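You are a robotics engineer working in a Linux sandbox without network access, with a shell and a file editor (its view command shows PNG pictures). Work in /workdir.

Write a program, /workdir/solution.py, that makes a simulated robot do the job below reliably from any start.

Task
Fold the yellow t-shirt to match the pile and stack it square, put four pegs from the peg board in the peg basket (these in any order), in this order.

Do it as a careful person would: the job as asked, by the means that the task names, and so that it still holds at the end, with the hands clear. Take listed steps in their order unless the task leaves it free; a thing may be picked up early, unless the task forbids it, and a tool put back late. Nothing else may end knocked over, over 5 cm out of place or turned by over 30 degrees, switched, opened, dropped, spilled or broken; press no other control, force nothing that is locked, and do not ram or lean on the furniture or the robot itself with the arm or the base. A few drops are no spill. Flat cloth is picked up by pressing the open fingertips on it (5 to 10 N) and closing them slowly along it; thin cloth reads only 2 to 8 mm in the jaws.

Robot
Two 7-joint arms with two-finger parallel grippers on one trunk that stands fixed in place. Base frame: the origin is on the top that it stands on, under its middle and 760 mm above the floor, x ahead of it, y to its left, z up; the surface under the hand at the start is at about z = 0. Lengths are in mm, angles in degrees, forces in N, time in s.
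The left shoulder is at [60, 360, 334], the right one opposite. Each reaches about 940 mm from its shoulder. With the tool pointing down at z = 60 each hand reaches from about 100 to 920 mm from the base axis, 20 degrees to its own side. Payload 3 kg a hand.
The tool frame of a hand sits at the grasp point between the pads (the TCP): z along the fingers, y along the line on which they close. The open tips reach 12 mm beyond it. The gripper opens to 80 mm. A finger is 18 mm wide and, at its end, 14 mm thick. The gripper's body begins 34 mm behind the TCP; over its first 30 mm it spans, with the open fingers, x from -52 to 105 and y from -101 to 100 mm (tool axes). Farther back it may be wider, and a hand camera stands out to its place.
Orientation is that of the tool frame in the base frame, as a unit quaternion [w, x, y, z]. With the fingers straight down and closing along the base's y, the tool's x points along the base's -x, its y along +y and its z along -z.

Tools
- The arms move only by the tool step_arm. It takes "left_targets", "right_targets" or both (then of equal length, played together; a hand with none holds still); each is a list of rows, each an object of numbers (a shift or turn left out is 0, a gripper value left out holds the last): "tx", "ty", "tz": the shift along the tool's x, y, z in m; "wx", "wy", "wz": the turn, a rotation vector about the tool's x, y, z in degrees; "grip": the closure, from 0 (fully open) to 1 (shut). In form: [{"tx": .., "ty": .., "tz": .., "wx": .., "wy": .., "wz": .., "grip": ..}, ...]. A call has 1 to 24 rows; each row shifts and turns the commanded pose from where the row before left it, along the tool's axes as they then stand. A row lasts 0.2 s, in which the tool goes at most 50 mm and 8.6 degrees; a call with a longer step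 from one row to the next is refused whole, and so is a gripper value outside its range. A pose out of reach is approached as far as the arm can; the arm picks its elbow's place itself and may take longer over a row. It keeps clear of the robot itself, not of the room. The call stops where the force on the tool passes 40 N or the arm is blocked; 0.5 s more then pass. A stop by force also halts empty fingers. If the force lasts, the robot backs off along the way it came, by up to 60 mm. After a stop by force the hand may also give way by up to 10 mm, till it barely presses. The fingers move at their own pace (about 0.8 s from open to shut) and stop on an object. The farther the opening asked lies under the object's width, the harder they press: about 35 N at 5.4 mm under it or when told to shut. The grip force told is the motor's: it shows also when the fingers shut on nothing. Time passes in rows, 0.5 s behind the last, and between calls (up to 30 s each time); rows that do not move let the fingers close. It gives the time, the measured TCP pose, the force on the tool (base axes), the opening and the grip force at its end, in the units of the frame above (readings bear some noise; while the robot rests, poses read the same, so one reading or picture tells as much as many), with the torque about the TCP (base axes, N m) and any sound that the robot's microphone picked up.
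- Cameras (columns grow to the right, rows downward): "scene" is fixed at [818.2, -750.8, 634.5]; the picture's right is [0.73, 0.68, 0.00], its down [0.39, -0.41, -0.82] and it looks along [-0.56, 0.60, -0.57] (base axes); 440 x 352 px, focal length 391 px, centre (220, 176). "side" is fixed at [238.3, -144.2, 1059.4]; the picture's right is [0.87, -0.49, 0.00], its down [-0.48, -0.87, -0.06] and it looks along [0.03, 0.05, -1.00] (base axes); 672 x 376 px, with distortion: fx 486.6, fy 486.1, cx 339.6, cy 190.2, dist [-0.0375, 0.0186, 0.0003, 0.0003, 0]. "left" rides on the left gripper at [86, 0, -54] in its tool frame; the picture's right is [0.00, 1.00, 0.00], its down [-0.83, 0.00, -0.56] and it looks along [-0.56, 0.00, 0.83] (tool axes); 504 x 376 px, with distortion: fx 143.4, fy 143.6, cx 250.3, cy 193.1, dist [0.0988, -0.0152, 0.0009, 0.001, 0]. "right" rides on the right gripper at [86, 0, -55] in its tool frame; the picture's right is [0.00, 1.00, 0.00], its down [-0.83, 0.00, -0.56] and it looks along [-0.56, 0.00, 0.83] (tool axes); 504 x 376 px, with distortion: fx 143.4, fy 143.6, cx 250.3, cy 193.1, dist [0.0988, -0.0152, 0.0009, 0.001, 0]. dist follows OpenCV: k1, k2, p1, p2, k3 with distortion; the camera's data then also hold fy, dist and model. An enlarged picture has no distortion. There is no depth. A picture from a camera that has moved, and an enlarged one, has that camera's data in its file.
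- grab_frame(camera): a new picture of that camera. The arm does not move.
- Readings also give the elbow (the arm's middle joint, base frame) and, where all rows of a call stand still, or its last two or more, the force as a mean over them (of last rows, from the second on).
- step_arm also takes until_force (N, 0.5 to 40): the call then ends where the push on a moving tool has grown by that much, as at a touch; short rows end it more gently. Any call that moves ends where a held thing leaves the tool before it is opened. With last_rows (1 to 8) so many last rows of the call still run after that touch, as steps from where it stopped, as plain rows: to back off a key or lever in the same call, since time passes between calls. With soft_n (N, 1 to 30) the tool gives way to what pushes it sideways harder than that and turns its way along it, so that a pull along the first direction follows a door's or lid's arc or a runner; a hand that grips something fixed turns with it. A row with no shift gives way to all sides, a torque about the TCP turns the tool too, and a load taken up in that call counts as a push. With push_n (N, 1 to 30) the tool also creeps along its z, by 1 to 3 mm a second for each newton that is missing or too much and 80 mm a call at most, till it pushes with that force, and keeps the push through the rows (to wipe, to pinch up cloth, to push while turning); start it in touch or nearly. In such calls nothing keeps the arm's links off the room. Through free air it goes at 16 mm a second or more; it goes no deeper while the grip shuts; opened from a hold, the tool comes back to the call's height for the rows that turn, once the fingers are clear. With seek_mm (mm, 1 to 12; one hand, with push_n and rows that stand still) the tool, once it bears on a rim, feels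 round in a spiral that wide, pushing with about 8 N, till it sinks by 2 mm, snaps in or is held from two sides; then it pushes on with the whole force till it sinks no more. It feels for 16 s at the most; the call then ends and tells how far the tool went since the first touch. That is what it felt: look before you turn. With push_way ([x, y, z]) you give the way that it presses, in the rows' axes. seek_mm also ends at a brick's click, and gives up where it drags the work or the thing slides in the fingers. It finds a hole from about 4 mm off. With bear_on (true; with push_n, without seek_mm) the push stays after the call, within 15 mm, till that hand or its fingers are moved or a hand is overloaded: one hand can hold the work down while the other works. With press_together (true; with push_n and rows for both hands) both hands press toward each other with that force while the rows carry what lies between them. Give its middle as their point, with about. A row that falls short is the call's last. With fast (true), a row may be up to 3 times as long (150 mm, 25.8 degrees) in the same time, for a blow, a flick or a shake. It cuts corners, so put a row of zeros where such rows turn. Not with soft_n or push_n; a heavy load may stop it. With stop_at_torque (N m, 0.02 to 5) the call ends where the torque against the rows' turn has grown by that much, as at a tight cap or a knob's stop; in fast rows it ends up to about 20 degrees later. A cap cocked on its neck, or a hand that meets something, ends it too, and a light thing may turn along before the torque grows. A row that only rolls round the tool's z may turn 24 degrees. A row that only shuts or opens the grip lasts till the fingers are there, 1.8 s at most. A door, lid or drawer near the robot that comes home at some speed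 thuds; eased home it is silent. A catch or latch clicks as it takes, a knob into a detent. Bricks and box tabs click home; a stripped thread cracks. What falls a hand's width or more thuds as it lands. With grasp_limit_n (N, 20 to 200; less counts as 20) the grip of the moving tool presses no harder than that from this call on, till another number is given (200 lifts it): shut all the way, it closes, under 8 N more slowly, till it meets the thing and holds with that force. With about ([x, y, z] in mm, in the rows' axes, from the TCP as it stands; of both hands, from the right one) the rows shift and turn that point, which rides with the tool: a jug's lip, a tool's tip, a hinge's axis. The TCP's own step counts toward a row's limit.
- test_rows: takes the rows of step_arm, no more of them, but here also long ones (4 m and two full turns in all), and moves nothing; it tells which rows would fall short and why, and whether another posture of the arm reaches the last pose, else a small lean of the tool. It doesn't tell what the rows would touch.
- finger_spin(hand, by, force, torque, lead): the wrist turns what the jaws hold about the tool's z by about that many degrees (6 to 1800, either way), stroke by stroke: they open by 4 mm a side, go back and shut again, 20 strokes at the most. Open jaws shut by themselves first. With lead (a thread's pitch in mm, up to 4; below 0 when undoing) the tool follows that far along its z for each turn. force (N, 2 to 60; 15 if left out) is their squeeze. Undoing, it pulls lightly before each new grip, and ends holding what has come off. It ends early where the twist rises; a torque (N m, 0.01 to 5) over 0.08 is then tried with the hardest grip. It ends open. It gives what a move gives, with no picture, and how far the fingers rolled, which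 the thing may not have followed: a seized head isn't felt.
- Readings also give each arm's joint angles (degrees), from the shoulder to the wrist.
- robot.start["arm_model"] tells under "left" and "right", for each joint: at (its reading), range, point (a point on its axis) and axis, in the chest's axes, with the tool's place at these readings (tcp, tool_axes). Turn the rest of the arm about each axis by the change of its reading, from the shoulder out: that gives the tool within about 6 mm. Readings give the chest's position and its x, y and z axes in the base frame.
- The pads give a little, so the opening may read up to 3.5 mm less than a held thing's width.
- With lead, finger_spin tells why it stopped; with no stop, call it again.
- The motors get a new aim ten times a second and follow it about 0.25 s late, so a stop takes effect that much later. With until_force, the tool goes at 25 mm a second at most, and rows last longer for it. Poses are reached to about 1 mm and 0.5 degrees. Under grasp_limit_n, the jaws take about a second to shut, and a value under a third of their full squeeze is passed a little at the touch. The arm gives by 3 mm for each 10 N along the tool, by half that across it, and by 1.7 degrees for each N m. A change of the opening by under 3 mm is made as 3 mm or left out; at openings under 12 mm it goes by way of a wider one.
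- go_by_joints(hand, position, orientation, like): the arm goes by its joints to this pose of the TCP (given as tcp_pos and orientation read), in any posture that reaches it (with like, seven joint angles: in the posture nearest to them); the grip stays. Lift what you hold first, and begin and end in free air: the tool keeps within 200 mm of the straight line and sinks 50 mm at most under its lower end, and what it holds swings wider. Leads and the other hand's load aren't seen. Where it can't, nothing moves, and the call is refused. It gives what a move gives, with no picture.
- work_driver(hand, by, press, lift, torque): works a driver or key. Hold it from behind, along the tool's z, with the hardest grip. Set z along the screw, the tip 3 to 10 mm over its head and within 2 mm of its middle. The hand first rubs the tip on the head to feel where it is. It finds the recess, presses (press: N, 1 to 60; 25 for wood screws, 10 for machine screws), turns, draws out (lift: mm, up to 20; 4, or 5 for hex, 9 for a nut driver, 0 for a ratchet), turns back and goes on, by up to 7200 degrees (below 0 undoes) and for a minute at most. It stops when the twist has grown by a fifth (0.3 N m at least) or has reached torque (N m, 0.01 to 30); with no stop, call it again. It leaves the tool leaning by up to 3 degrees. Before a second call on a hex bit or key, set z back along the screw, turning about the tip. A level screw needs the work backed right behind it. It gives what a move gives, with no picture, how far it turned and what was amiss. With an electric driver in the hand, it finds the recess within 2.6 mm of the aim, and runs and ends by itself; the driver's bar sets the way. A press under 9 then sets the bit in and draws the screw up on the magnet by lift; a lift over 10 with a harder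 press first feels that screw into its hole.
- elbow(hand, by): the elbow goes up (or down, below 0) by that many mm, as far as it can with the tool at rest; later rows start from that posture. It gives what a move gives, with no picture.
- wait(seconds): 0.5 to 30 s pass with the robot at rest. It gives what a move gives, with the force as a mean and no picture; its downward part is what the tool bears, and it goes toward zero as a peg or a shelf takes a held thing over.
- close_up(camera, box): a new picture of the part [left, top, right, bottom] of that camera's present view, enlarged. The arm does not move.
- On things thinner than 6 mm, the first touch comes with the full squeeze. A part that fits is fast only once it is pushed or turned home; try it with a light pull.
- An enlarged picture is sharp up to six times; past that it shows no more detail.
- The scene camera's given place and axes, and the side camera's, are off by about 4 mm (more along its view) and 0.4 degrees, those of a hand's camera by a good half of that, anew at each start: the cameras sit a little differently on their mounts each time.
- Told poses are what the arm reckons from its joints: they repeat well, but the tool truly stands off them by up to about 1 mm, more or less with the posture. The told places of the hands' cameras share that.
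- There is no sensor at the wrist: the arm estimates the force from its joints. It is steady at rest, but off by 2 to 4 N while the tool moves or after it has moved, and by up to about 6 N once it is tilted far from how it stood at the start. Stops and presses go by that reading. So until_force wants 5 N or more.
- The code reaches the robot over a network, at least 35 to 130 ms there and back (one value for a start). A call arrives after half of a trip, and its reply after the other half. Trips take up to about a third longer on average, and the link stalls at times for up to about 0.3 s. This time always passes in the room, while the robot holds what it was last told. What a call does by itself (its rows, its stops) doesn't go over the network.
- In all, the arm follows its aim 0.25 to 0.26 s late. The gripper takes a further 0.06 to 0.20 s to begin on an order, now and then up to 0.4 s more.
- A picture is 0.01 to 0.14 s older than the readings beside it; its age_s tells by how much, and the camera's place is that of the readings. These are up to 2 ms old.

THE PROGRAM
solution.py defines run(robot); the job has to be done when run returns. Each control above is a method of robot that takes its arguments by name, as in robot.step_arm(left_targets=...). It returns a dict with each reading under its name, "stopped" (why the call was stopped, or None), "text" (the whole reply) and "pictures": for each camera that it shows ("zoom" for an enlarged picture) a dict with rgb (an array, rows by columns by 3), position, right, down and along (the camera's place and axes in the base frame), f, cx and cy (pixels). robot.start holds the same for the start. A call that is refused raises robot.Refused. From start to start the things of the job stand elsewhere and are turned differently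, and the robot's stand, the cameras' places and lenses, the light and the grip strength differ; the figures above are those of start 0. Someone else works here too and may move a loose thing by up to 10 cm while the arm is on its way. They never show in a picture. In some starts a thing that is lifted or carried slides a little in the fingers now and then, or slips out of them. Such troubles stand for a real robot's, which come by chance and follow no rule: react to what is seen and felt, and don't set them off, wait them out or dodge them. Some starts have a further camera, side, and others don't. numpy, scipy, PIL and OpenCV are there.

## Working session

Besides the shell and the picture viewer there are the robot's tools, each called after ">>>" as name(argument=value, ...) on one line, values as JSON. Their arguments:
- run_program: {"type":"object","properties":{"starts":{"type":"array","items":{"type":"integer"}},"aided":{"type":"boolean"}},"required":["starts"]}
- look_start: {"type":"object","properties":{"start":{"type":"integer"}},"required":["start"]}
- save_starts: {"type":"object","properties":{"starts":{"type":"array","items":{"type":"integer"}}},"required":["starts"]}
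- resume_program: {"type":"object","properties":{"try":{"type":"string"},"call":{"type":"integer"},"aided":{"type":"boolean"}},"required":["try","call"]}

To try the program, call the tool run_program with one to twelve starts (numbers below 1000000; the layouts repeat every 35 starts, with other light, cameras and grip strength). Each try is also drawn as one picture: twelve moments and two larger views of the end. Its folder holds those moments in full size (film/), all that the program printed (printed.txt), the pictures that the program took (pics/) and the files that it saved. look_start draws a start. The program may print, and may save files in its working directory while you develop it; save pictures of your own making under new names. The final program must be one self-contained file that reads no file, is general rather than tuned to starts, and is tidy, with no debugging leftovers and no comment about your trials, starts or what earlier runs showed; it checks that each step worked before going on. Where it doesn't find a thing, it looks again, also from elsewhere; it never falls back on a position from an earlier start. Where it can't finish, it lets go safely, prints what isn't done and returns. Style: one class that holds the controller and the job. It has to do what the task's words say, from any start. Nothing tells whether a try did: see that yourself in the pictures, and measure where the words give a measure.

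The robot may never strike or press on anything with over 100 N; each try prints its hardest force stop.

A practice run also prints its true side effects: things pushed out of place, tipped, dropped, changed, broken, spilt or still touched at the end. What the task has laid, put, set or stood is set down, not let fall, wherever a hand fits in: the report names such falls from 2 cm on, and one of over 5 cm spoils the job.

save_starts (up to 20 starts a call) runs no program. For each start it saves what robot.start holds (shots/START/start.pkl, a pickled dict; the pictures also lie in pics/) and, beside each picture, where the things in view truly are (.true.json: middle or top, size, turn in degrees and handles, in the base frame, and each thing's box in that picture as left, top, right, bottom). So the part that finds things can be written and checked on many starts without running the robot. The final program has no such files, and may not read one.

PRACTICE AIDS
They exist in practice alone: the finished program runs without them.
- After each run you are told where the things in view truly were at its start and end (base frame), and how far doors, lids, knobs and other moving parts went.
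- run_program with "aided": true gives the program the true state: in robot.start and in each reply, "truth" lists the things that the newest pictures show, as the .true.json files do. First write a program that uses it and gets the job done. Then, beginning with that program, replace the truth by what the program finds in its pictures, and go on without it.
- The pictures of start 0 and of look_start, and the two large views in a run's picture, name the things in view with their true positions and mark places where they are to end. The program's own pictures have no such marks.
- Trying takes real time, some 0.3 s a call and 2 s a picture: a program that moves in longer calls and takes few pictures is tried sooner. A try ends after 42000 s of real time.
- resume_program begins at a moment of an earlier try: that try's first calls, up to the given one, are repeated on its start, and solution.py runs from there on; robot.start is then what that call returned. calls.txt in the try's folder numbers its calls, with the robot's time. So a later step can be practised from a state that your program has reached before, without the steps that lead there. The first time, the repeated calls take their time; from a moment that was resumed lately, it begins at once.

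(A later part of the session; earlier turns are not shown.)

```bash
cd /workdir; cat src/b_move.py; cat src/d_pegs.py
```

```text
class Job:
    """The controller of the two arms, and the job that they do. A step that fails raises RuntimeError."""

    def __init__(self, robot):
        self.robot = robot
        self.pose, self.yaw, self.lean = {}, {}, {}
        self.shut = dict.fromkeys(HANDS, False)
        self.read(robot.start)
        self.edge = self.things = self.room = self.lane = self.red = self.leaf = self.basket = None
        self.mid = self.toe = 0.0
        self.ends, self.newer, self.hem_lays, self.turned = None, 0, 0, False
        self.shunned, self.missed = [], []

    # Moving the arms

    def read(self, reply):
        self.reading = reply
        for hand in HANDS:
            frame = Rotation.from_quat(np.roll(reply[hand + '_orientation'], -1)).as_matrix()
            self.pose[hand] = np.array(reply[hand + '_tcp_pos'], float), frame
            self.lean[hand] = unit(frame[:2, 2]) * np.degrees(np.arccos(np.clip(-frame[2, 2], -1, 1)))
            closing = frame[:, 1] @ attitude(0, self.lean[hand])
            self.yaw[hand] = wrap(angle([closing[1], closing[0]]), -SIDE[hand] * 90)

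    def tcp(self, hand):
        return self.pose[hand][0]

    def opening(self, hand):
        return self.reading[hand + '_gripper_width']

    def holds(self, hand):
        return self.shut[hand] and self.opening(hand) > 0.5 and self.reading[hand + '_grip_force'] > 2

    def play(self, tracks, **options):
        """Runs rows of (position, tool axes, opening) for each hand. Tells whether a wanted touch ended them."""
        for first in range(0, max(map(len, tracks.values())), 24):
            call, goals = dict(options), {}
            for hand, track in tracks.items():
                pos, frame = self.pose[hand]
                rows = call[hand + '_targets'] = []
                for next_pos, next_frame, gap in track[first:first + 24]:
                    shift = (next_pos - pos) @ frame / 1000
                    turn = Rotation.from_matrix(frame.T @ next_frame).as_rotvec(degrees=True)
                    if norm(shift) > 0.049 or norm(turn) > 8.4:
                        call['fast'] = True
                    rows.append(dict(zip(('tx', 'ty', 'tz', 'wx', 'wy', 'wz'), np.r_[shift, turn].round(7).tolist())))
                    if gap is not None:
                        rows[-1]['grip'], self.shut[hand] = 1 - gap / 80, gap < 2
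                    pos, frame = next_pos, next_frame
                goals[hand] = pos
            try:
                self.read(self.robot.step_arm(**call))
            except self.robot.Refused as refusal:
                raise RuntimeError(refusal) from None
            self.note('step', {k: v for k, v in call.items() if 'targets' not in k}, len(rows), goals)
            stopped = self.reading['stopped']
            if stopped and 'as was asked' in stopped:
                return True
            if stopped:
                raise RuntimeError(stopped)
            if 'push_n' not in options and any(norm(self.tcp(hand) - goals[hand]) > 15 for hand in tracks):
                raise RuntimeError('an arm fell short of its goal')
        return False

    def go(self, *legs, **options):
        """Runs straight legs, each {hand: dict(pos, yaw, lean, gap), 'speed': mm/s, 'rows': the fewest rows}."""
        tracks = {hand: [] for hand in HANDS if any(hand in leg for leg in legs)}
        now = {hand: np.r_[self.tcp(hand), self.yaw[hand], self.lean[hand]] for hand in tracks}
        for leg in legs:
            goals, rows = dict(now), leg.get('rows', 1)
            for hand in tracks:
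                goal = leg.get(hand, {})
                if 'pos' in goal:
                    lean = reachable(hand, goal['pos'], goal.get('lean', (0, 0)))
                    goals[hand] = np.r_[goal['pos'], goal.get('yaw', now[hand][3]), lean]
                step = goals[hand] - now[hand]
                rows = max(rows, int(np.ceil(max(norm(step[:3]) / (0.2 * leg.get('speed', 450)), norm(step[3:]) / 17))))
            for hand, track in tracks.items():
                for row in np.linspace(now[hand], goals[hand], rows + 1)[1:]:
                    lean = reachable(hand, row[:3], row[4:]) if (goals[hand] != now[hand]).any() else row[4:]
                    track.append((row[:3], attitude(row[3], lean), leg.get(hand, {}).get('gap')))
            now = goals
        return self.play(tracks, **options)

    def shifted(self, hands, by, speed):
        return dict({hand: dict(pos=self.tcp(hand) + by, lean=self.lean[hand]) for hand in hands}, speed=speed)

    def set_jaws(self, hands, gap):
        self.go({hand: dict(gap=gap) for hand in hands})

    def repose(self, hand, pos, yaw, lean=(0, 0), gap=None):
        """Goes to a pose by the joints, ending with the elbow upright."""
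        bearing = angle(pos[:2] - SHOULDER[hand])
        like = np.array([-SIDE[hand] * bearing, 15, 0, 125, 0, 50, SIDE[hand] * (yaw - bearing)])
        turn = np.roll(Rotation.from_matrix(attitude(yaw, reachable(hand, pos, lean))).as_quat(), 1)
        try:
            self.read(self.robot.go_by_joints(hand=hand, position=np.asarray(pos, float).tolist(),
                                              orientation=turn.tolist(), like=like.tolist()))
            self.note('step', 'joints', hand, {hand: pos})
        except self.robot.Refused:
            self.note('refused', hand, pos)
            return
        if gap is not None and abs(self.opening(hand) - gap) > 3:
            self.set_jaws([hand], gap)

    def travel(self, *legs, twist=75):
        """Moves empty hands through free air, and mends the posture of an arm that has twisted on the way."""
        goals = {hand: legs[-1][hand] for hand in HANDS if hand in legs[-1]}
        try:
            self.go(*legs)
        except RuntimeError:
            if self.reading['stopped']:
                raise
        for _ in range(2):
            for hand, goal in goals.items():
                joints = self.reading[hand + '_joint angles']
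                if norm(self.tcp(hand) - goal['pos']) > 15 or abs(joints[2]) > twist or abs(joints[4]) > 75:
                    self.repose(hand, **goal)
            if all(norm(self.tcp(hand) - goal['pos']) <= 15 for hand, goal in goals.items()):
                return
        raise RuntimeError('a hand cannot get to its place')

    @staticmethod
    def above(hand, spot, z=140):
        """A place over a spot, moved away from the hand's shoulder where the arm would be cramped."""
        least = SHOULDER[hand][0] + np.sqrt(max(335 ** 2 - (spot[1] - SHOULDER[hand][1]) ** 2, 0))
        return np.array([np.clip(least, spot[0], spot[0] + 80), spot[1], z])

    @staticmethod
    def parked(hand):
        return dict(pos=np.array([400, SIDE[hand] * 400, 340]), yaw=-SIDE[hand] * 80, gap=40)

    def clear(self, **goals):
        """Lifts the hands off the work and takes them to their goals; a hand without a goal is parked."""
        goals = {hand: goals.get(hand, self.parked(hand)) for hand in HANDS}
        if all(norm(self.tcp(hand) - goal['pos']) < 10 for hand, goal in goals.items()):
            return
        low, legs = [hand for hand in HANDS if self.tcp(hand)[2] < 135], []
        if low:
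            legs = [self.shifted(low, (0, 0, 35), 200), {h: dict(pos=self.above(h, self.tcp(h), 180)) for h in low}]
        if self.tcp('left')[1] - self.tcp('right')[1] < 140 or self.tcp('right')[1] > 0:
            apart = {h: np.clip(self.tcp(h) * (1, SIDE[h], 1), (290, 170, 280), (500, 900, 900)) for h in HANDS}
            legs.append({hand: dict(pos=pos * (1, SIDE[hand], 1)) for hand, pos in apart.items()})
        self.travel(*legs, goals)

    # Looking

    def photo(self, hand, points):
        """An enlarged picture of the part of a hand camera's view that holds the points, without the fingers."""
        pos, frame = self.pose[hand]
        camera = dict(self.robot.start['pictures'][hand], position=pos + frame @ (86, 0, -54.5), right=frame[:, 1],
                      down=frame @ (-0.827, 0, -0.562), along=frame @ (-0.562, 0, 0.827))
        pixels = project(camera, points)
        low = np.clip(np.nanmin(pixels, 0), 2, (440, 160))
        high = np.clip(np.nanmax(pixels, 0), low + 40, (502, 230))
        reply = self.robot.close_up(camera=hand, box=np.r_[low, high].astype(int).tolist())
        self.saw(reply)
        return reply['pictures']['zoom']

    def overhead(self, middle, z, half_x, half_y):
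        """A picture taken straight above a place by the left hand, with the right hand out of the way."""
        self.clear(left=dict(pos=at(np.subtract(middle, (20, 10)), z), yaw=-90, lean=(0, 15), gap=40))
        return self.photo('left', box(middle, half_x, half_y))

    def map_things(self, things):
        """Notes what stands on the table besides the shirt, the room round it, and the free lane in the middle."""
        self.things = np.any([*parts(things & (X > 150) & (X < self.edge - 12), 400), np.zeros_like(things)], 0)
        self.room = CELL * (ndi.distance_transform_edt(~self.things) - ndi.distance_transform_edt(self.things))
        sides = Y[self.things & (X > 350)]
        self.lane = sides[sides < self.mid].max(initial=-300), sides[sides > self.mid].min(initial=300)
        self.mid = np.clip(np.mean(self.lane), -100, 100)

    def survey(self):
        """Finds the table's far edge and the things round the crumpled shirt."""
        for middle in (360, 0), (420, -60), (400, 80):
            image, seen = flatten(self.overhead(middle, 560, 300, 480), 5)
            warm, blue, yellow, red = tones(image, seen)
            heap = find_cloth(yellow, red)
            if heap is not None:
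                rest = grow(warm | blue, 2, -2) & ~grow(heap, 22)
                rim = rest & (abs(Y) < 100) & (X > 480)
                if area(rim) > 800:
                    self.edge = np.median(X[rim])
                    self.map_things(rest)
                    self.note('edge', self.edge, 'lane', *self.lane)
                    self.keep('survey', image=image, mask=self.things)
                    return
        raise RuntimeError('the shirt and the edge of the table are not found')

    def look(self, z=6):
        """The shirt's outline on the table. Also notes its print, and where the other things stand now."""
        for middle, width in ((360, self.mid), 320), ((360, self.mid), 520), ((400, 220), 420), ((400, -160), 420):
            pic = self.overhead(middle, 560, 300, width)
            image, seen = flatten(pic, z)
            warm, blue, yellow, red = tones(image, seen)
            cloth = find_cloth(yellow & (X < self.edge + 30), red)
            if cloth is not None and (width > 400 or seen[grow(cloth, 6)].all()):
                self.map_things(np.where(seen & ~grow(cloth, 12), grow(warm | blue, -2, 2), self.things))
                self.red = grow(cloth, -4) & red
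                self.leaf = grow(cloth, -6) & grow(self.red, 30) & (image[..., 1] > image[..., 0])
                self.show(pic, image, cloth)
                return cloth
        raise RuntimeError('the shirt is not found')

    def find_pile(self):
        """Middle and direction of the folded shirts."""
        near = np.array([390.0, 320.0])
        for shift in (0, 0), (0, 0), (60, -90), (40, 90):
            pic = self.overhead(near + shift, 480, 230, 230)
            image, seen = flatten(pic, PILE_TOP - 4)
            piles = parts(grow(tones(image, seen)[1] & (X < self.edge), 2, -6, 4), 15000)
            if piles:
                pile = min(piles, key=lambda part: norm(GRID[part].mean(0) - near))
                near, way, size = rectangle(pile, 0, 44)
                self.note('pile', near, way, size, self.thing('folded blue'))
                self.keep('pile', pic, image, pile)
                if seen[grow(pile, 6)].all() and abs(size - PILE_SIZE + 18).max() < 25:
                    return near - 3 * heading(way), way
        raise RuntimeError('the pile is not found')

    # The pegs

    def view_pegs(self, over):
        """A picture taken by the right hand with its camera over a place."""
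        self.clear(right=dict(pos=at(over + (-40, 70), 330), yaw=90, lean=(0, -20), gap=34))
        return self.photo('right', box(over - (130, 0), 270, 250))

    def free_table(self, grid):
        """The cells of a plan where a peg could lie outside the basket."""
        outside = (abs((grid - self.basket[0]) @ axes(self.basket[1]).T) > BASKET_HALF + 13).any(2)
        return outside & (grid[..., 0] < self.edge - 20)

    def locate_basket(self, near):
        """Finds the basket from right above it; gives that picture."""
        for shift in (0, 0), (0, 0), (0, 0), (-60, 100), (0, -100), (-120, 0):
            pic = self.view_pegs(near + shift)
            found = find_basket(pic, near + shift, 150, np.arange(0, 180, 4), self.edge)
            self.note('basket', found, self.thing('peg basket'))
            if found and norm(found[0] - near - shift) < 35:
                self.basket = found
                return pic
            near = found[0] if found else near
        raise RuntimeError('the basket is not found')

    def loose_pegs(self, pic, thorough):
        """The pegs outside the basket, looked for in that picture and, if thorough, from other places."""
        for over in None, (400, -330), (430, -130), (430, -500):
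            middle = self.basket[0] - (130, 0) if over is None else np.array(over) - (100, 0)
            pic = pic if over is None else self.view_pegs(np.array(over))
            grid = patch(middle, 250, CELL)
            pegs = find_pegs(pic, grid, self.free_table(grid), np.arange(0, 180, 5))
            self.note('pegs', pegs)
            self.keep('pegs', pic)
            pegs = [peg for peg in pegs if len(self.failures(peg[1])) < 6]
            if pegs or not thorough:
                return pegs
        return []

    def failures(self, middle):
        """The hands that have failed at a peg there."""
        return [hand for hand, spot in self.missed if norm(spot - middle) < 20]

    def easiest(self, pegs):
        """The peg to take next, and the others."""
        def trouble(i):
            score, middle, direction = pegs[i]
            crowded = finger_room(middle, direction, 34, pegs[:i] + pegs[i + 1:]) < 2
            return 2 * (score < 0.5) + len(self.failures(middle)) + crowded, -norm(middle - SHOULDER['right'])

        first = min(range(len(pegs)), key=trouble)
        return pegs[first][1:], pegs[:first] + pegs[first + 1:]

    def plan_grasp(self, middle, direction, others, hands):
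        """The best way to take a peg: hand, spot, yaw, lean, opening, and whether it suits the basket as it is held."""
        plans = []
        for hand, flip, skew, offset in itertools.product(hands, (0, 180), (0, -25, 25, -45, 45), (0, -14, 14, -26, 26)):
            yaw = wrap(direction + flip + skew, -SIDE[hand] * 90)
            pos = at(middle + offset * heading(direction), 25)
            gap = 34 + 0.6 * abs(skew)
            risk = 50 * self.failures(middle).count(hand) + 70 * (finger_room(pos[:2], yaw, gap, others) < 2)
            for pitch, roll in itertools.product(range(-35, 36, 5), (0, -9, 9)):
                lean = (pitch, roll) @ axes(yaw)
                body = pos + BODY @ attitude(yaw, lean).T
                over_basket = (abs((body[:, :2] - self.basket[0]) @ axes(self.basket[1]).T) < BASKET_HALF + 12).all(1)
                faults = (strain(hand, pos, lean), (32 + 22 * over_basket - body[:, 2]).max(),
                          95 - norm(body[:, :2] - SHOULDER['right'], axis=1).min(),
                          abs(wrap(yaw - angle(middle - SHOULDER[hand]))) - 150, abs(yaw + SIDE[hand] * 90) - 150)
                direct = hand == 'right' and pitch == 0 and abs(offset) < 20 and not skew
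                cost = (10 * np.maximum(faults, 0).sum() + 30 * (not direct) + risk + abs(roll)
                        + (abs(pitch) + abs(offset) + 2 * abs(skew)) / 3 + abs(yaw + SIDE[hand] * 90) / 30)
                plans.append((cost, hand, pos[:2], yaw, lean, gap, direct))
        self.note('plan', *min(plans, key=lambda plan: plan[0]))
        return min(plans, key=lambda plan: plan[0])[1:]

    def take_peg(self, middle, direction, others):
        """Looks at a peg from close by, grips it and lifts it; gives the plan by which it was taken."""
        hand, spot, yaw, lean, gap, _ = self.plan_grasp(middle, direction, others, HANDS)
        trial = hand, middle
        try:
            aside = dict(right=dict(pos=np.array([560, -470, 480]), yaw=80)) if hand == 'left' else {}
            if aside:
                self.clear(**aside)
            self.clear(**aside, **{hand: dict(pos=self.above(hand, spot, 135), yaw=yaw, lean=lean, gap=gap)})
            pic, grid = self.photo(hand, box(middle, 110, 110)), patch(middle, 110, 1.0)
            pegs = find_pegs(pic, grid, self.free_table(grid), direction + np.arange(-21, 22, 3))
            self.note('close', pegs, self.nearest_peg(middle))
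            self.keep('close', pic)
            pegs = [peg[1:] for peg in pegs if (abs((peg[1] - middle) @ axes(direction).T) < (45, 20)).all()]
            if not pegs:
                trial = None, middle
                raise RuntimeError('the peg is not where it was seen')
            hand, spot, yaw, lean, gap, _ = plan = self.plan_grasp(*pegs[0], others, [hand])
            self.travel({hand: dict(pos=self.above(hand, spot, 135), yaw=yaw, lean=lean, gap=gap)})
            self.go(*({hand: dict(pos=at(spot, z), lean=lean), 'speed': speed} for z, speed in ((70, 200), (44, 70))))
            if self.go({hand: dict(pos=at(spot, 14), lean=lean), 'speed': 12}, until_force=5):
                if self.tcp(hand)[2] > 42:
                    raise RuntimeError('a finger has landed on something')
                self.go(self.shifted([hand], (0, 0, 1), 50))
            self.set_jaws([hand], 0)
            if not 9 < self.opening(hand) < 21:
                raise RuntimeError('the peg is not in the jaws')
        except RuntimeError:
            self.missed.append(trial)
            raise
        self.go(self.shifted([hand], (0, 0, 50), 150))
        return plan

    def set_down(self, hand, spot, yaw, lean, start, floor):
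        """Lowers the held peg until it touches, and lets go of it."""
        self.go({hand: dict(pos=at(spot, 90), yaw=yaw, lean=lean), 'speed': 250},
                {hand: dict(pos=at(spot, start), lean=lean), 'speed': 100})
        if self.opening(hand) < 5:
            raise RuntimeError('the peg has slipped')
        self.go({hand: dict(pos=at(spot, floor + 10), lean=lean), 'speed': 20}, until_force=5)
        self.note('set down', self.tcp(hand))
        self.go(self.shifted([hand], (0, 0, 1), 50), {hand: dict(gap=26)})
        self.go(self.shifted([hand], (0, 0, 60), 150))

    def put_in_basket(self, count):
        """Lays the held peg in the basket: two side by side, then two across them."""
        def slot():
            way = self.basket[1] + 90 * (count % 4 > 1)
            spot = self.basket[0] + (20 if count % 2 else -20) * heading(way + 90)
            return spot, wrap(way, 60, 180)

        spot, yaw = slot()
        self.go(dict(right=dict(pos=self.above('right', self.tcp('right'), 95)), speed=250),
                dict(right=dict(pos=at(self.basket[0], 120), yaw=yaw), speed=300))
        pic = self.photo('right', box(self.basket[0], 200, 200))
        found = find_basket(pic, self.basket[0], 20, self.basket[1] + np.arange(-8, 9, 2), self.edge)
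        self.note('recheck', found, self.thing('peg basket'))
        self.keep('recheck', pic)
        if found and norm(found[0] - self.basket[0]) < 14:
            self.basket = found
        else:
            self.go(dict(right=dict(pos=at(self.basket[0] + (-40, 70), 330), yaw=90, lean=(0, -20)), speed=300))
            found = find_basket(self.photo('right', box(self.basket[0], 250, 250)), self.basket[0], 130,
                                np.arange(0, 180, 4), self.edge)
            if not found:
                raise RuntimeError('the basket is not where it was seen')
            self.basket = found
        self.set_down('right', *slot(), (0, 0), 66, 5)

    def open_spot(self):
        """A bare place on the table that both hands reach with ease."""
        cost = norm(GRID - (400, -40), axis=2) + 20 * np.maximum(75 - self.room, 0)
        cost[(X < 340) | (X > self.edge - 70)] = np.inf
        return GRID.reshape(-1, 2)[cost.argmin()]

    def drop_peg(self):
        """After a failed step, sets down a peg that is still held."""
        for hand in HANDS:
            if self.holds(hand) and self.tcp(hand)[2] > 60:
                self.go(self.shifted([hand], (0, 0, max(95 - self.tcp(hand)[2], 1)), 150))
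                self.set_down(hand, self.open_spot(), self.yaw[hand], self.lean[hand], 45, 0)
            elif self.shut[hand]:
                self.set_jaws([hand], 26)

    def basket_pegs(self):
        """Puts the pegs in the basket, first moving into the open those that lie too near the arm. Gives the count."""
        image, seen = flatten(self.overhead((360, -100), 560, 300, 480), 5)
        warm, blue, *_ = tones(image, seen)
        self.map_things(grow(warm | blue, 2, -4, 2))
        right_side = GRID[self.things & (Y < -190) & (X > 400)]
        near = right_side.mean(0) if len(right_side) else np.array([450.0, -330.0])
        count, moved = 0, []
        for _ in range(24):
            try:
                pegs, moved = moved or self.loose_pegs(self.locate_basket(near), count < 4), []
                near = self.basket[0]
                if not pegs or count >= 4 and pegs[0][0] < 0.5:
                    break
                peg, others = self.easiest(pegs)
                hand, spot, yaw, lean, _, direct = self.take_peg(*peg, others)
                if direct:
                    self.put_in_basket(count)
                    count += 1
                else:
                    place = self.open_spot()
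                    self.set_down(hand, place, yaw, lean, 40, 0)
                    self.missed = [miss for miss in self.missed if norm(miss[1] - place) > 50]
                    moved = [(1, place + peg[0] - spot, peg[1])]
            except RuntimeError:
                self.blame()
                self.drop_peg()
        return count

    def run(self):
        """Does the two steps in their order and leaves the hands clear; prints what is not done."""
        try:
            if not self.fold_shirt():
                print('Not done: the shirt does not lie neatly on the pile.')
        except RuntimeError as trouble:
            print(f'Not done: the shirt is not stacked ({trouble}).')
        try:
            count = self.basket_pegs() if self.edge else 0
            if count < 4:
                print(f'Not done: only {count} of the four pegs were set down in the basket.')
        except RuntimeError as trouble:
            print(f'Not done: the pegs are not all in the basket ({trouble}).')
        try:
            self.clear()
        except RuntimeError as trouble:
            print(f'Not done: the hands are not parked ({trouble}).')


def run(robot):
    Job(robot).run()
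```

```bash
cd /workdir; cat src/c_cloth.py; cat dev/v16.py; cat build.py
```

```text
    # Handling cloth

    def crowding(self, pos, yaw, lean):
        """How deep the gripper's body would dip into a thing as high as the basket, beside the shirt."""
        body = pos + BODY @ attitude(yaw, lean).T
        return np.max((RIM + 6 - body[:, 2]) * (sample(self.room, body[:, :2]) < 15), initial=0)

    def pinch(self, spots, gap, z=22, twist=75):
        """Pinches up the cloth at {hand: (spot, yaw)}."""
        leans = {}
        for hand, (spot, yaw) in spots.items():
            tilts = [reachable(hand, at(spot, z), tilt * heading(yaw), heading(yaw)) for tilt in (0, -8, 8, -14, 14)]
            leans[hand] = min(tilts, key=lambda lean: self.crowding(at(spot, 16), yaw, lean) + 0.2 * norm(lean))
        if len(spots) == 2 and norm(spots['left'][0] - spots['right'][0]) < 155:
            shared = sum(reachable(hand, at(spot, z + 26), way=heading(yaw)) for hand, (spot, yaw) in spots.items())
            leans = dict.fromkeys(spots, shared)
        tight = any(sample(self.room, spot) < 50 or self.crowding(at(spot, 16), yaw, leans[hand]) > 0
                    for hand, (spot, yaw) in spots.items())

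        def down_to(height, speed):
            return dict({h: dict(pos=at(spots[h][0], height), lean=leans[h]) for h in spots}, speed=speed)

        def over(aside):
            return {hand: dict(pos=self.above(hand, spot + (0, aside.get(hand, 0))), yaw=yaw, lean=leans[hand], gap=gap)
                    for hand, (spot, yaw) in spots.items()}

        legs = [over({})]
        if len(spots) == 2:
            left, right = (spots[hand][0][1] for hand in HANDS)
            lacking, share = 260 - (left - right), np.clip(0.5 - (left + right) / 400, 0, 1)
            if lacking > 0:
                legs = [over(dict(left=share * lacking, right=(share - 1) * lacking)), dict(over({}), speed=220)]
        self.travel(*legs, twist=twist)
        if tight:
            self.go(down_to(72, 250))
            if self.go(down_to(z, 25), until_force=5) and max(self.tcp(hand)[2] for hand in spots) > z + 22:
                raise RuntimeError('something is in the way of a hand')
        else:
            self.go(down_to(z + 26, 250), down_to(z, 80))
        empty = list(spots)
        for wider in 0, 8, 14:
            if wider:
                self.note('MISSED', empty)
                self.set_jaws(empty, gap + wider)
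            with contextlib.suppress(RuntimeError):
                self.play({hand: [(*self.pose[hand], g) for g in 4 * [gap + wider] + [0]] for hand in empty}, push_n=7)
                weak = [hand for hand in empty if self.holds(hand) and self.reading[hand + '_grip_force'] < 7.5]
                if weak:
                    self.note('WEAK', weak)
                    self.go(*({hand: dict(gap=g) for hand in weak} for g in (1.6, 0)))
            empty = [hand for hand in spots if not self.holds(hand)]
            if not empty:
                return
        raise RuntimeError('the cloth is not caught')

    def check_hold(self, hands=HANDS):
        if not all(map(self.holds, hands)):
            raise RuntimeError('the cloth has slipped')

    def line(self, middle, direction, length, z, lean=(0, 0), **more):
        """A leg that puts the hands at the ends of a level line, the left hand at the end that it points to."""
        return dict({hand: dict(pos=at(middle + SIDE[hand] * length / 2 * heading(direction), z), lean=lean,
                                yaw=direction - 90 - SIDE[hand] * (90 - self.toe)) for hand in HANDS}, **more)

    def span(self):
        """Middle, direction and length of the line between the hands."""
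        left, right = self.tcp('left')[:2], self.tcp('right')[:2]
        return (left + right) / 2, wrap(angle(left - right), 90), norm(left - right)

    def hoist(self, left, right, gap, goal, turn_to):
        """Pinches the shirt at two spots and lifts it until it hangs free, with the hands' middle over goal."""
        direction = wrap(angle(left - right), 90)
        self.toe = 52 if norm(left - right) > 250 and max(left[0], right[0]) < 235 else 0
        self.shunned += [left, right]
        self.pinch(dict(left=(left, direction - 180 + self.toe), right=(right, direction - self.toe)), gap)
        middle, direction, length = self.span()
        middle[0] = np.clip(240, middle[0], middle[0] + 60)
        self.go(*(self.line(middle + (goal - middle) * t * t, direction + (turn_to - direction) * t, length,
                            120 + 365 * t, speed=400 if t else 300) for t in np.linspace(0, 1, 4)))
        self.check_hold()
        self.shunned = []

    def stretch(self, most):
        """Draws the hands apart until the cloth between them is taut; gives a length that just keeps it so."""
        middle, direction, length = self.span()
        if length > most - 8:
            return min(length, most + 8)
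        taut = self.go(self.line(middle, direction, most, self.tcp('left')[2], speed=25), until_force=5)
        self.check_hold()
        return self.span()[2] - (30 if taut else 0)

    def put_down(self, gap):
        self.ends = [self.tcp(hand)[:2] for hand in HANDS]
        self.set_jaws(HANDS, gap)

    def trail(self, hand):
        """Lays what one hand holds along the middle of the lane."""
        up = dict(pos=self.above(hand, self.tcp(hand), max(self.tcp(hand)[2], 470)))
        self.go({hand: up, 'speed': 300}, {OTHER[hand]: self.parked(OTHER[hand])},
                {hand: dict(pos=at((260, self.mid), 440), yaw=-SIDE[hand] * 90), 'speed': 300},
                {hand: dict(pos=at((self.edge - 90, self.mid), 60)), 'speed': 250})
        self.set_jaws([hand], 36)

    def recover(self):
        """After a failed step, puts down whatever cloth the hands still hold."""
        self.ends, self.hem_lays, self.turned = None, 0, False
        held = [hand for hand in HANDS if self.holds(hand) and self.tcp(hand)[2] > 110]
        try:
            if len(held) == 1:
                self.trail(*held)
            elif held:
                middle, length = np.array([380, self.mid]), min(self.span()[2], 300)
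                self.go(self.line(middle - (80, 0), 90, length, max(self.tcp('left')[2], 300), speed=300),
                        self.line(middle + (80, 0), 90, length, 70, speed=250))
        finally:
            self.set_jaws(HANDS, 36)

    # Opening the shirt out

    def usable(self, spots):
        """Which spots the hands can get at and have not just failed at."""
        spots = np.asarray(spots)
        fine = (sample(self.room, spots) > 16) & (spots[..., 0] > 140) & (spots[..., 0] < self.edge - 8)
        return np.all([fine, *(norm(spots - spot, axis=-1) > 35 for spot in self.shunned)], 0)

    def extremities(self, cloth):
        """Two spots to spread the shirt by: what hung lowest and what was taken last, else the two farthest out."""
        tips = [(inward(cloth, tip, 16), 150 * bluntness) for tip, bluntness in corners(cloth)]
        tips = [tip for tip in tips if self.usable(tip[0])]
        if self.ends and len(tips) > 1:
            across = heading(angle(self.ends[0] - self.ends[1]) + 90)
            lowest = max(tips, key=lambda tip: abs((tip[0] - self.ends[0]) @ across) - tip[1])[0]
            for end in self.ends[self.newer], self.ends[1 - self.newer]:
                taken = min(tips, key=lambda tip: norm(tip[0] - end) + tip[1])[0]
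                if 160 < norm(taken - lowest) < 480:
                    return lowest, taken
        ring = np.array([inward(cloth, point, 17) for point in outline(cloth)[::3]])
        ring = ring[self.usable(ring)]
        if len(ring):
            reach = norm(ring - GRID[cloth].mean(0), axis=1)
            first = ring[reach.argmax()]
            partners = abs(norm(ring - first, axis=1) - 300) < 138
            if partners.any():
                return first, ring[(reach * partners).argmax()]
        return None

    def spread(self, first, second):
        """Holds the shirt up taut by two spots and lays it down away from the robot."""
        lengthwise = abs(first[1] - second[1]) < 0.3 * norm(first - second)
        swap = (first[0] > second[0]) == (first[1] + second[1] > 0) if lengthwise else first[1] < second[1]
        self.hoist(*((second, first) if swap else (first, second)), 36, (240, self.mid / 2), 90)
        length = min(self.stretch(480), 462)
        near, high = np.interp(length, (300, 490), (150, 200)), np.interp(length, (300, 490), (430, 340))
        far, low = self.edge - 45, np.interp(length, (300, 360), (35, 70))
        self.go(self.line((near, self.mid / 2), 90, length, high + 40, speed=250),
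                self.line((near + 15, self.mid / 2), 90, length, high, speed=250),
                self.line((far - 50, self.mid), 90, length, low + 60, speed=280),
                self.line((far, self.mid), 90, min(length, max(np.ptp(self.lane) - 50, 300)), low, speed=200))
        self.put_down(36)
        self.newer, self.hem_lays, self.turned = int(swap), 0, False

    def toss(self, cloth):
        """Takes the shirt by one spot and trails it along the lane, so that it falls in a new way."""
        depth = np.minimum(CELL * ndi.distance_transform_edt(cloth), 25) + np.minimum(self.room, 120) / 4
        spot = GRID[cloth][(depth[cloth] + 50 * self.usable(GRID[cloth])).argmax()]
        hand = 'left' if spot[1] > -120 else 'right'
        self.shunned.append(spot)
        self.clear()
        self.pinch({hand: (spot, -SIDE[hand] * 90)}, 40, z=26)
        self.trail(hand)
        self.ends, self.hem_lays, self.turned, self.shunned = None, 0, False, []

    def turn(self, left, right):
        """Lays the hem down along the lane, so that the hands can take it the other way round."""
        direction = 0 if self.mid < 0 else 180
        middle, onward = np.array([390, self.mid]), heading(direction + 90)
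        self.hoist(left, right, 30, middle - 60 * onward, direction)
        length = self.span()[2]
        self.go(*(self.line(middle + way * onward, direction, length, z, speed=speed)
                  for way, z, speed in ((-110, 330, 300), (40, 105, 250), (100, 28, 200))))
        self.put_down(30)
        self.turned = True

    def lay_by_hem(self, left, right):
        """Draws the shirt in over the table's edge by its hem, to lie where its sleeves have most room."""
        def fit(place):
            shape = (near, place[0]) + np.r_[SHIRT, SHIRT * (1, -1)] @ axes(place[1])
            return np.minimum(sample(self.room, shape), 50).sum() - 0.1 * abs(place[0]) - abs(place[1])

        near = max(self.edge - 412, 175)
        y, way = max(itertools.product(range(-45, 46, 5), range(-10, 11, 2)), key=fit)
        self.note('lay at', near, y, way)

        def line(ahead, z, speed):
            return self.line((near, y) + ahead * heading(way), way + 90, length, z, speed=speed)

        self.hoist(left, right, 30, (near, y) + 360 * heading(way), way + 90)
        length = self.stretch(292)
        hang = 420 + VARY('drag', 50)
        self.go(line(hang + 15, 470, 250), line(hang, 390, 200), line(55, 80, 250), line(0, 26, 150))
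        self.put_down(30)
        self.hem_lays, self.turned = self.hem_lays + 1, False

    def flat(self, cloth, shape):
        """Whether the outline is that of a smooth shirt; a little more is allowed after each laying."""
        slack = np.clip(self.hem_lays - 1, 0, 2)
        return (285 - 6 * slack < shape['width'] < 335 and 395 - 6 * slack < shape['length'] < 445
                and shape['misfit'] < 4.8 + slack and abs(shape['skew']) < 22 + 7 * slack
                and area(cloth) > 118000 - 3000 * slack)

    def find_hem(self, cloth):
        """The corners that most likely end the hem, the way into the shirt, and the shirt's pattern if it is flat."""
        found = []
        for unlike, p, q, way in straight_ends(cloth):
            middle = (p + q) / 2
            if unlike > 0.42:
                continue
            shape = pattern(cloth, middle, way) if ((GRID[cloth] - middle) @ heading(way)).max() > 335 else None
            parallel = self.ends and abs(wrap(angle(p - q) - angle(self.ends[0] - self.ends[1]), 0, 180)) < 25
            from_hands = abs((middle - np.mean(self.ends, 0)) @ heading(way)) if parallel else np.nan
            self.note('pair', p, q, 'unlike %.2f' % unlike, from_hands, shape)
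            if self.turned:
                if from_hands < 60:
                    found.append((unlike, p, q, way, None))
            elif shape and self.flat(cloth, shape):
                found.append((unlike - 1, p, q, way, shape))
            elif self.hem_lays < 4:
                if shape and shape['length'] > 345 and shape['width'] < 335 and shape['misfit'] < 7:
                    found.append((unlike + shape['misfit'] / 25 - 0.35, p, q, way, None))
                elif from_hands > 130 and not (shape and shape['width'] > 345):
                    found.append((unlike, p, q, way, None))
        if self.turned and not found:
            ring = outline(cloth)
            p, q = (ring[norm(ring - end, axis=1).argmin()] for end in self.ends)
            found.append((0, p, q, angle(p - q) + 90, None))
        return min(found, key=lambda hem: hem[0])[1:] if found else None

    def face_up(self, cloth, way):
        """Whether the front is up at the hem: the print shows, and not upside down on a part folded back."""
        if np.ptp(GRID[cloth] @ heading(way)) > 370:
            return area(self.red) > 800
        back = area(self.leaf) > 12 and (GRID[self.leaf].mean(0) - GRID[self.red].mean(0)) @ heading(way) < 0
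        return area(self.red) > 1400 and not back

    def shake(self, cloth, hem):
        """Takes one step toward a flat shirt, by its hem where that is known and can be got at."""
        if hem:
            left, right = (inward(cloth, corner, 14) for corner in hem[:2])
            if self.turned:
                swap = norm(left - self.ends[0]) < norm(right - self.ends[0])
            else:
                swap = (heading(angle(left - right) - 90) @ heading(hem[2]) < 0) != self.face_up(cloth, hem[2])
            left, right = (right, left) if swap else (left, right)
            if self.usable([left, right]).all():
                self.keep('hem', marks=[left, right], ends=self.ends)
                if self.turned or abs(wrap(angle(left - right) - 90)) < 108:
                    return self.lay_by_hem(left, right)
                return self.turn(right, left)
        spots = self.extremities(cloth)
        self.keep('spread', marks=spots or (), ends=self.ends)
        return self.spread(*spots) if spots and len(self.shunned) < 6 else self.toss(cloth)

    def open_out(self):
        """Works the shirt until it lies flat, face down, collar away from the robot; gives outline and pattern."""
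        for _ in range(VARY('looks', 18)):
            cloth = self.look()
            hem = self.find_hem(cloth)
            self.note('look', 'red', area(self.red), 'leaf', area(self.leaf), 'hem', hem)
            if hem and hem[3] and area(self.red) < 500 and abs(wrap(hem[2])) < 22 and self.hem_lays:
                return cloth, hem[3]
            try:
                self.shake(cloth, hem)
            except RuntimeError:
                self.blame()
                self.recover()
        raise RuntimeError('the shirt does not come open')

    # Folding and stacking

    def turn_over(self, goals, leans, draws):
        """Carries what the hands hold through an arc to {hand: goal}, lets go, and draws each on and up off it."""
        starts = {hand: self.tcp(hand)[:2] for hand in goals}
        runs = {hand: goals[hand][:2] - start for hand, start in starts.items()}

        def place(hand, t):
            height = 18 + (goals[hand][2] - 18) * t / np.pi + 0.41 * norm(runs[hand]) * np.sin(t)
            return at(starts[hand] + runs[hand] * (1 - np.cos(t)) / 2, height)

        arc = [dict({hand: dict(pos=place(hand, t), lean=lean) for hand in goals}, speed=160)
               for t, lean in zip(np.radians([30, 60, 90, 125, 155, 180]), leans)]
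        self.go(*arc[:3])
        self.check_hold(goals)
        self.go(*arc[3:])
        self.set_jaws(goals, 16)
        self.go(dict({hand: dict(pos=goals[hand] + at(draws[hand][0] * unit(run), draws[hand][1]), lean=leans[-1])
                      for hand, run in runs.items()}, speed=100))

    def fold_side(self, hand, cloth, hem, way):
        """Folds in the side toward that hand, which takes the sleeve while the other takes the hem's corner."""
        along, out = heading(way), SIDE[hand] * heading(way + 90)
        for attempt in range(4):
            ring = outline(cloth)
            u, v = (ring - hem) @ out, (ring - hem) @ along
            beyond = u > FOLD + 26
            if not beyond.any():
                return cloth
            beyond &= sample(self.room, ring) > 12 + 14 * attempt
            spots, low, high = {}, beyond & (v < 200), beyond & (v >= 200)
            if high.any():
                spots[hand] = inward(cloth, ring[high][(u + 0.3 * v)[high].argmax()], 16), way - SIDE[hand] * 90
            if low.any():
                corner = ring[low][(u - 0.5 * v)[low].argmax()] + 16 * along - 7 * out
                if all(norm(corner - spot) > 250 for spot, _ in spots.values()):
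                    spots[OTHER[hand]] = corner, way + SIDE[hand] * 180
            if not spots:
                break
            self.keep('flip', marks=[spot for spot, _ in spots.values()])
            goals = {}
            for taker, (spot, _) in spots.items():
                flap = (spot - hem) @ out - FOLD
                slack, drop = (min(VARY('slack', 56), 0.6 * flap), 40) if taker == hand else (VARY('hs', 4), 30)
                goals[taker] = at(spot - max(2 * flap - slack, 24) * out, drop)
            try:
                if len(spots) == 1:
                    self.clear()
                self.pinch(spots, 30)
                self.turn_over(goals, np.outer([5, 10, 16, 20, 20, 20], out), {hand: (18, 16), OTHER[hand]: (32, 5)})
            except RuntimeError:
                self.blame()
                self.set_jaws(HANDS, 30)
            cloth = self.look(12)
        if ((outline(cloth) - hem) @ out).max() > FOLD + 30:
            raise RuntimeError('a side does not stay folded in')
        return cloth

    def take_near_end(self, cloth, way, length, side, inset, gap, z):
        """Pinches folded cloth of about that length by the corners of its near end. Gives far end, axis, length."""
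        middle, way, size = rectangle(cloth, way, 12)
        v, u = axes(way) @ (GRID[cloth] - middle).T
        sticking_out = max(abs(u).max() - size[1] / 2, abs(v).max() - size[0] / 2 - 8)
        self.note('shape', middle, way, size, 'out', sticking_out)
        self.keep('strip' if length > 300 else 'packet')
        if abs(size - (length, PILE_SIZE[1])).max() > VARY('size', 26) or sticking_out > VARY('out', 20):
            raise RuntimeError('the folded shirt is out of shape')
        sides = np.percentile(u[v < 50 - size[0] / 2], [3, 97]).mean() + np.array([side, -side])
        ends = [v[abs(u - side) < 5].min(initial=20 - size[0] / 2) for side in sides]
        spots = {hand: (middle + (end + inset, side) @ axes(way), way - SIDE[hand] * 90)
                 for hand, end, side in zip(HANDS, ends, sides)}
        far = v[abs(u) < 70].max() - 3
        self.note('spots', spots, 'sides', sides, 'ends', ends, 'far', far, 'length', far - np.mean(ends))
        self.pinch(spots, gap, z, twist=45)
        return middle + far * heading(way), way, far - np.mean(ends)

    def fold_hem_up(self, cloth, way):
        """Folds the hem up onto the back, leaving the shirt a little longer than those on the pile."""
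        top, way, _ = self.take_near_end(cloth, way, 416, 66, VARY('hd', 18), VARY('hg', 42), 26)
        ahead, aside = axes(way) @ (top - self.span()[0])
        run = (2 * (ahead - PACKET - VARY('half', 18)), aside) @ axes(way)
        goals = {hand: at(self.tcp(hand)[:2] + run, VARY('hz', 50)) for hand in HANDS}
        self.turn_over(goals, np.outer([18, 30, 30, 26, 18, 12], -heading(way)), dict.fromkeys(HANDS, (18, 16)))

    def lift_packet(self, cloth, way):
        """Takes the folded shirt by its fold and lifts it until it hangs free. Gives how far it hangs down."""
        _, way, length = self.take_near_end(cloth, way, PACKET, VARY('pu', 72), VARY('pd', 20), VARY('pg', 56), 36)
        (middle, direction, width), self.toe = self.span(), 0
        self.go(self.line(middle + 15 * heading(way), direction, width, 110, speed=150),
                self.line(middle + 80 * heading(way), direction, width, PILE_TOP + length + 25, speed=200))
        self.check_hold()
        self.zoom('hang', [*self.span()[0], 170], 190)
        return length - 4

    def lay_on_pile(self, pile, way, hang):
        """Sets the hanging shirt's collar on the pile's near edge, and lays the rest out toward the far edge."""
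        along, width = heading(way), self.span()[2]
        near, land, end = pile - (hang - 7) / 2 * along, VARY('land', 6), hang - VARY('end', 34)

        def line(ahead, height, lean=0.0, **more):
            return self.line(near + ahead * along, way + 90, width, PILE_TOP + height, -lean * along, **more)

        def cramped(lean):
            for hand, pose in line(land - 12, hang + 12, lean).items():
                body = pose['pos'] + BODY @ attitude(pose['yaw'], pose['lean']).T
                if strain(hand, pose['pos'], pose['lean']) or norm(body[:, :2] - SHOULDER['left'], axis=1).min() < 100:
                    return True
            return False

        lean = next((lean for lean in range(0, 45, 5) if not cramped(lean)), 45)
        far_lean = max(norm(reachable(hand, pose['pos'])) for hand, pose in line(end, 30).items())
        low = VARY('low', 32) + 1.2 * max(far_lean - 12, 0)
        self.note('lean', lean, far_lean, 'low', low, 'hang', hang)
        self.go(line(90, hang + 29, lean / 2, speed=220), line(land - 12, hang + 20, lean, speed=120),
                line(land - 12, hang + 12, lean, rows=2))
        self.check_hold()
        self.zoom('over', [*pile, 150], 190)
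        self.go(line(land + hang / 2, hang / 2 + 5, lean / 3, speed=130), line(end - 12, low + 12, speed=130),
                line(end, low, speed=80))
        self.set_jaws(HANDS, VARY('loose', 22))
        self.go(self.shifted(HANDS, at(VARY('draw', 6) * along, 45), 120), line(150, 230, speed=300))

    def stack_faults(self, pile, way):
        """By how many mm the stacked shirt misses being neat: 0 where it is."""
        pic = self.overhead(pile, 480, 230, 230)
        image, seen = flatten(pic, PILE_TOP + 16)
        _, blue, yellow, red = tones(image, seen)
        cloth = find_cloth(yellow, red)
        self.keep('stack', pic, image, cloth)
        if cloth is None:
            return np.inf
        cloth = grow(cloth, -2)
        middle, direction, size = rectangle(cloth, way, 15)
        shape = middle + np.array(box((0, 0), *size / 2))[:, :2] @ axes(direction)
        edges = abs(abs((shape - pile) @ axes(way).T) - PILE_SIZE / 2).max()
        sticking_out = (abs((outline(cloth) - middle) @ axes(direction).T) - size / 2).max()
        self.note('stack', (middle - pile) @ axes(way).T, direction - way, size, 'edges', edges, 'out', sticking_out, 'red', area(cloth & red), (GRID[cloth & red].mean(0) - middle) @ axes(direction).T)
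        self.portrait(pile, way)
        if area(cloth & red) < 800 or area(grow(blue, -4) & ~grow(cloth, 26) & (X < self.edge)) > 600:
            return np.inf
        return max(edges - 22, abs(size - PILE_SIZE).max() - 22, sticking_out - 14, 0)

    def take_back(self, pile, way):
        """Takes the stacked shirt off the pile by its top layer and lays it in the lane again."""
        spot = pile + 50 * heading(way)
        self.clear(left=dict(pos=at(spot, 200), yaw=way - 90, gap=30))
        self.go(dict(left=dict(pos=at(spot, PILE_TOP + 62)), speed=150))
        self.play(dict(left=[(*self.pose['left'], gap) for gap in 10 * [30] + [0]]), push_n=5)
        self.check_hold(['left'])
        self.trail('left')

    def fold_shirt(self):
        """Folds and stacks the shirt, and begins anew if it comes out untidy. Tells whether it is neat."""
        self.survey()
        for left_over in range(VARY('attempts', 4))[::-1]:
            try:
                cloth, shape = self.open_out()
                for hand in 'left', 'right', 'left':
                    cloth = self.fold_side(hand, cloth, shape['hem'], shape['way'])
                self.fold_hem_up(cloth, shape['way'])
                self.pile = pile = self.find_pile()
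                self.lay_on_pile(*pile, self.lift_packet(self.look(22), shape['way']))
                faults = self.stack_faults(*pile)
                if not faults or not left_over or VARY('once', False):
                    return not faults
                self.take_back(*pile)
            except RuntimeError:
                self.blame()
            self.recover()
        return False

def variant(st):
    P={'a':{},'b':dict(pd=16,pg=44),'c':dict(pd=24,pg=64)}
    L={'a':{},'b':dict(land=16),'c':dict(loose=34,draw=14),'d':dict(low=42)}
    k={1:'aa',3:'bb',15:'cc',18:'ad',24:'ba',25:'cb',28:'ac',30:'bd',32:'ca',34:'ab',9:'aa',26:'ac'}.get(st,'aa')
    return dict(**P[k[0]],**L[k[1]],once=True,attempts=1,looks=7,size=50,out=45,back=st in (1,15,24,30,32,34))
def main(j):
    try:
        j.fold_shirt(); j.note('END')
        if CHOICE['back'] and hasattr(j,'pile'):
            j.take_back(*j.pile); j.recover(); j.look(); j.keep('back'); j.note('TRUE2', j.thing('folded blue'))
    except RuntimeError: j.blame()
    if not CHOICE['back'] and time.time()-j.t0<3600: print('pegs',j.basket_pegs())
    j.clear()
"""build.py final | dev [variants.py]"""
import sys, re
src = open('/workdir/src/a_geo.py').read() + '\n\n' + ''.join(open(f'/workdir/src/{n}.py').read() for n in ('b_move', 'c_cloth', 'd_pegs'))
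if sys.argv[1] == 'final':
    src = re.sub(r"^ *self\.(note|keep|saw|show|blame|zoom|spy|peek|portrait)\(.*\n", '', src, flags=re.M)
    src = re.sub(r" or VARY\('once', False\)", '', src)
    src = re.sub(r"VARY\('\w+', ([^()]+)\)", r'\1', src)
    out = sys.argv[2] if len(sys.argv) > 2 else '/workdir/solution.py'
else:
    src = src.replace('class Job:', open('/workdir/dev/hooks.py').read() + open('/workdir/dev/key.py').read() + '\nclass Job(Debug):')
    src = src[:src.index('def run(robot):')] + open(sys.argv[2]).read() + '''
def run(robot):
    st = KEY.get((round(robot.start['left_tcp_pos'][0]*10), round(robot.start['right_tcp_pos'][0]*10)))
    CHOICE.update(variant(st)); j = Job(robot); j.note('variant', st, CHOICE)
    try: main(j)
    except Exception:
        j.note(traceback.format_exc()); print('crash')
'''
    out = '/workdir/solution.py'
compile(src, 'solution.py', 'exec'); open(out, 'w').write(src); print(len(src.split('\n')), 'lines')
```

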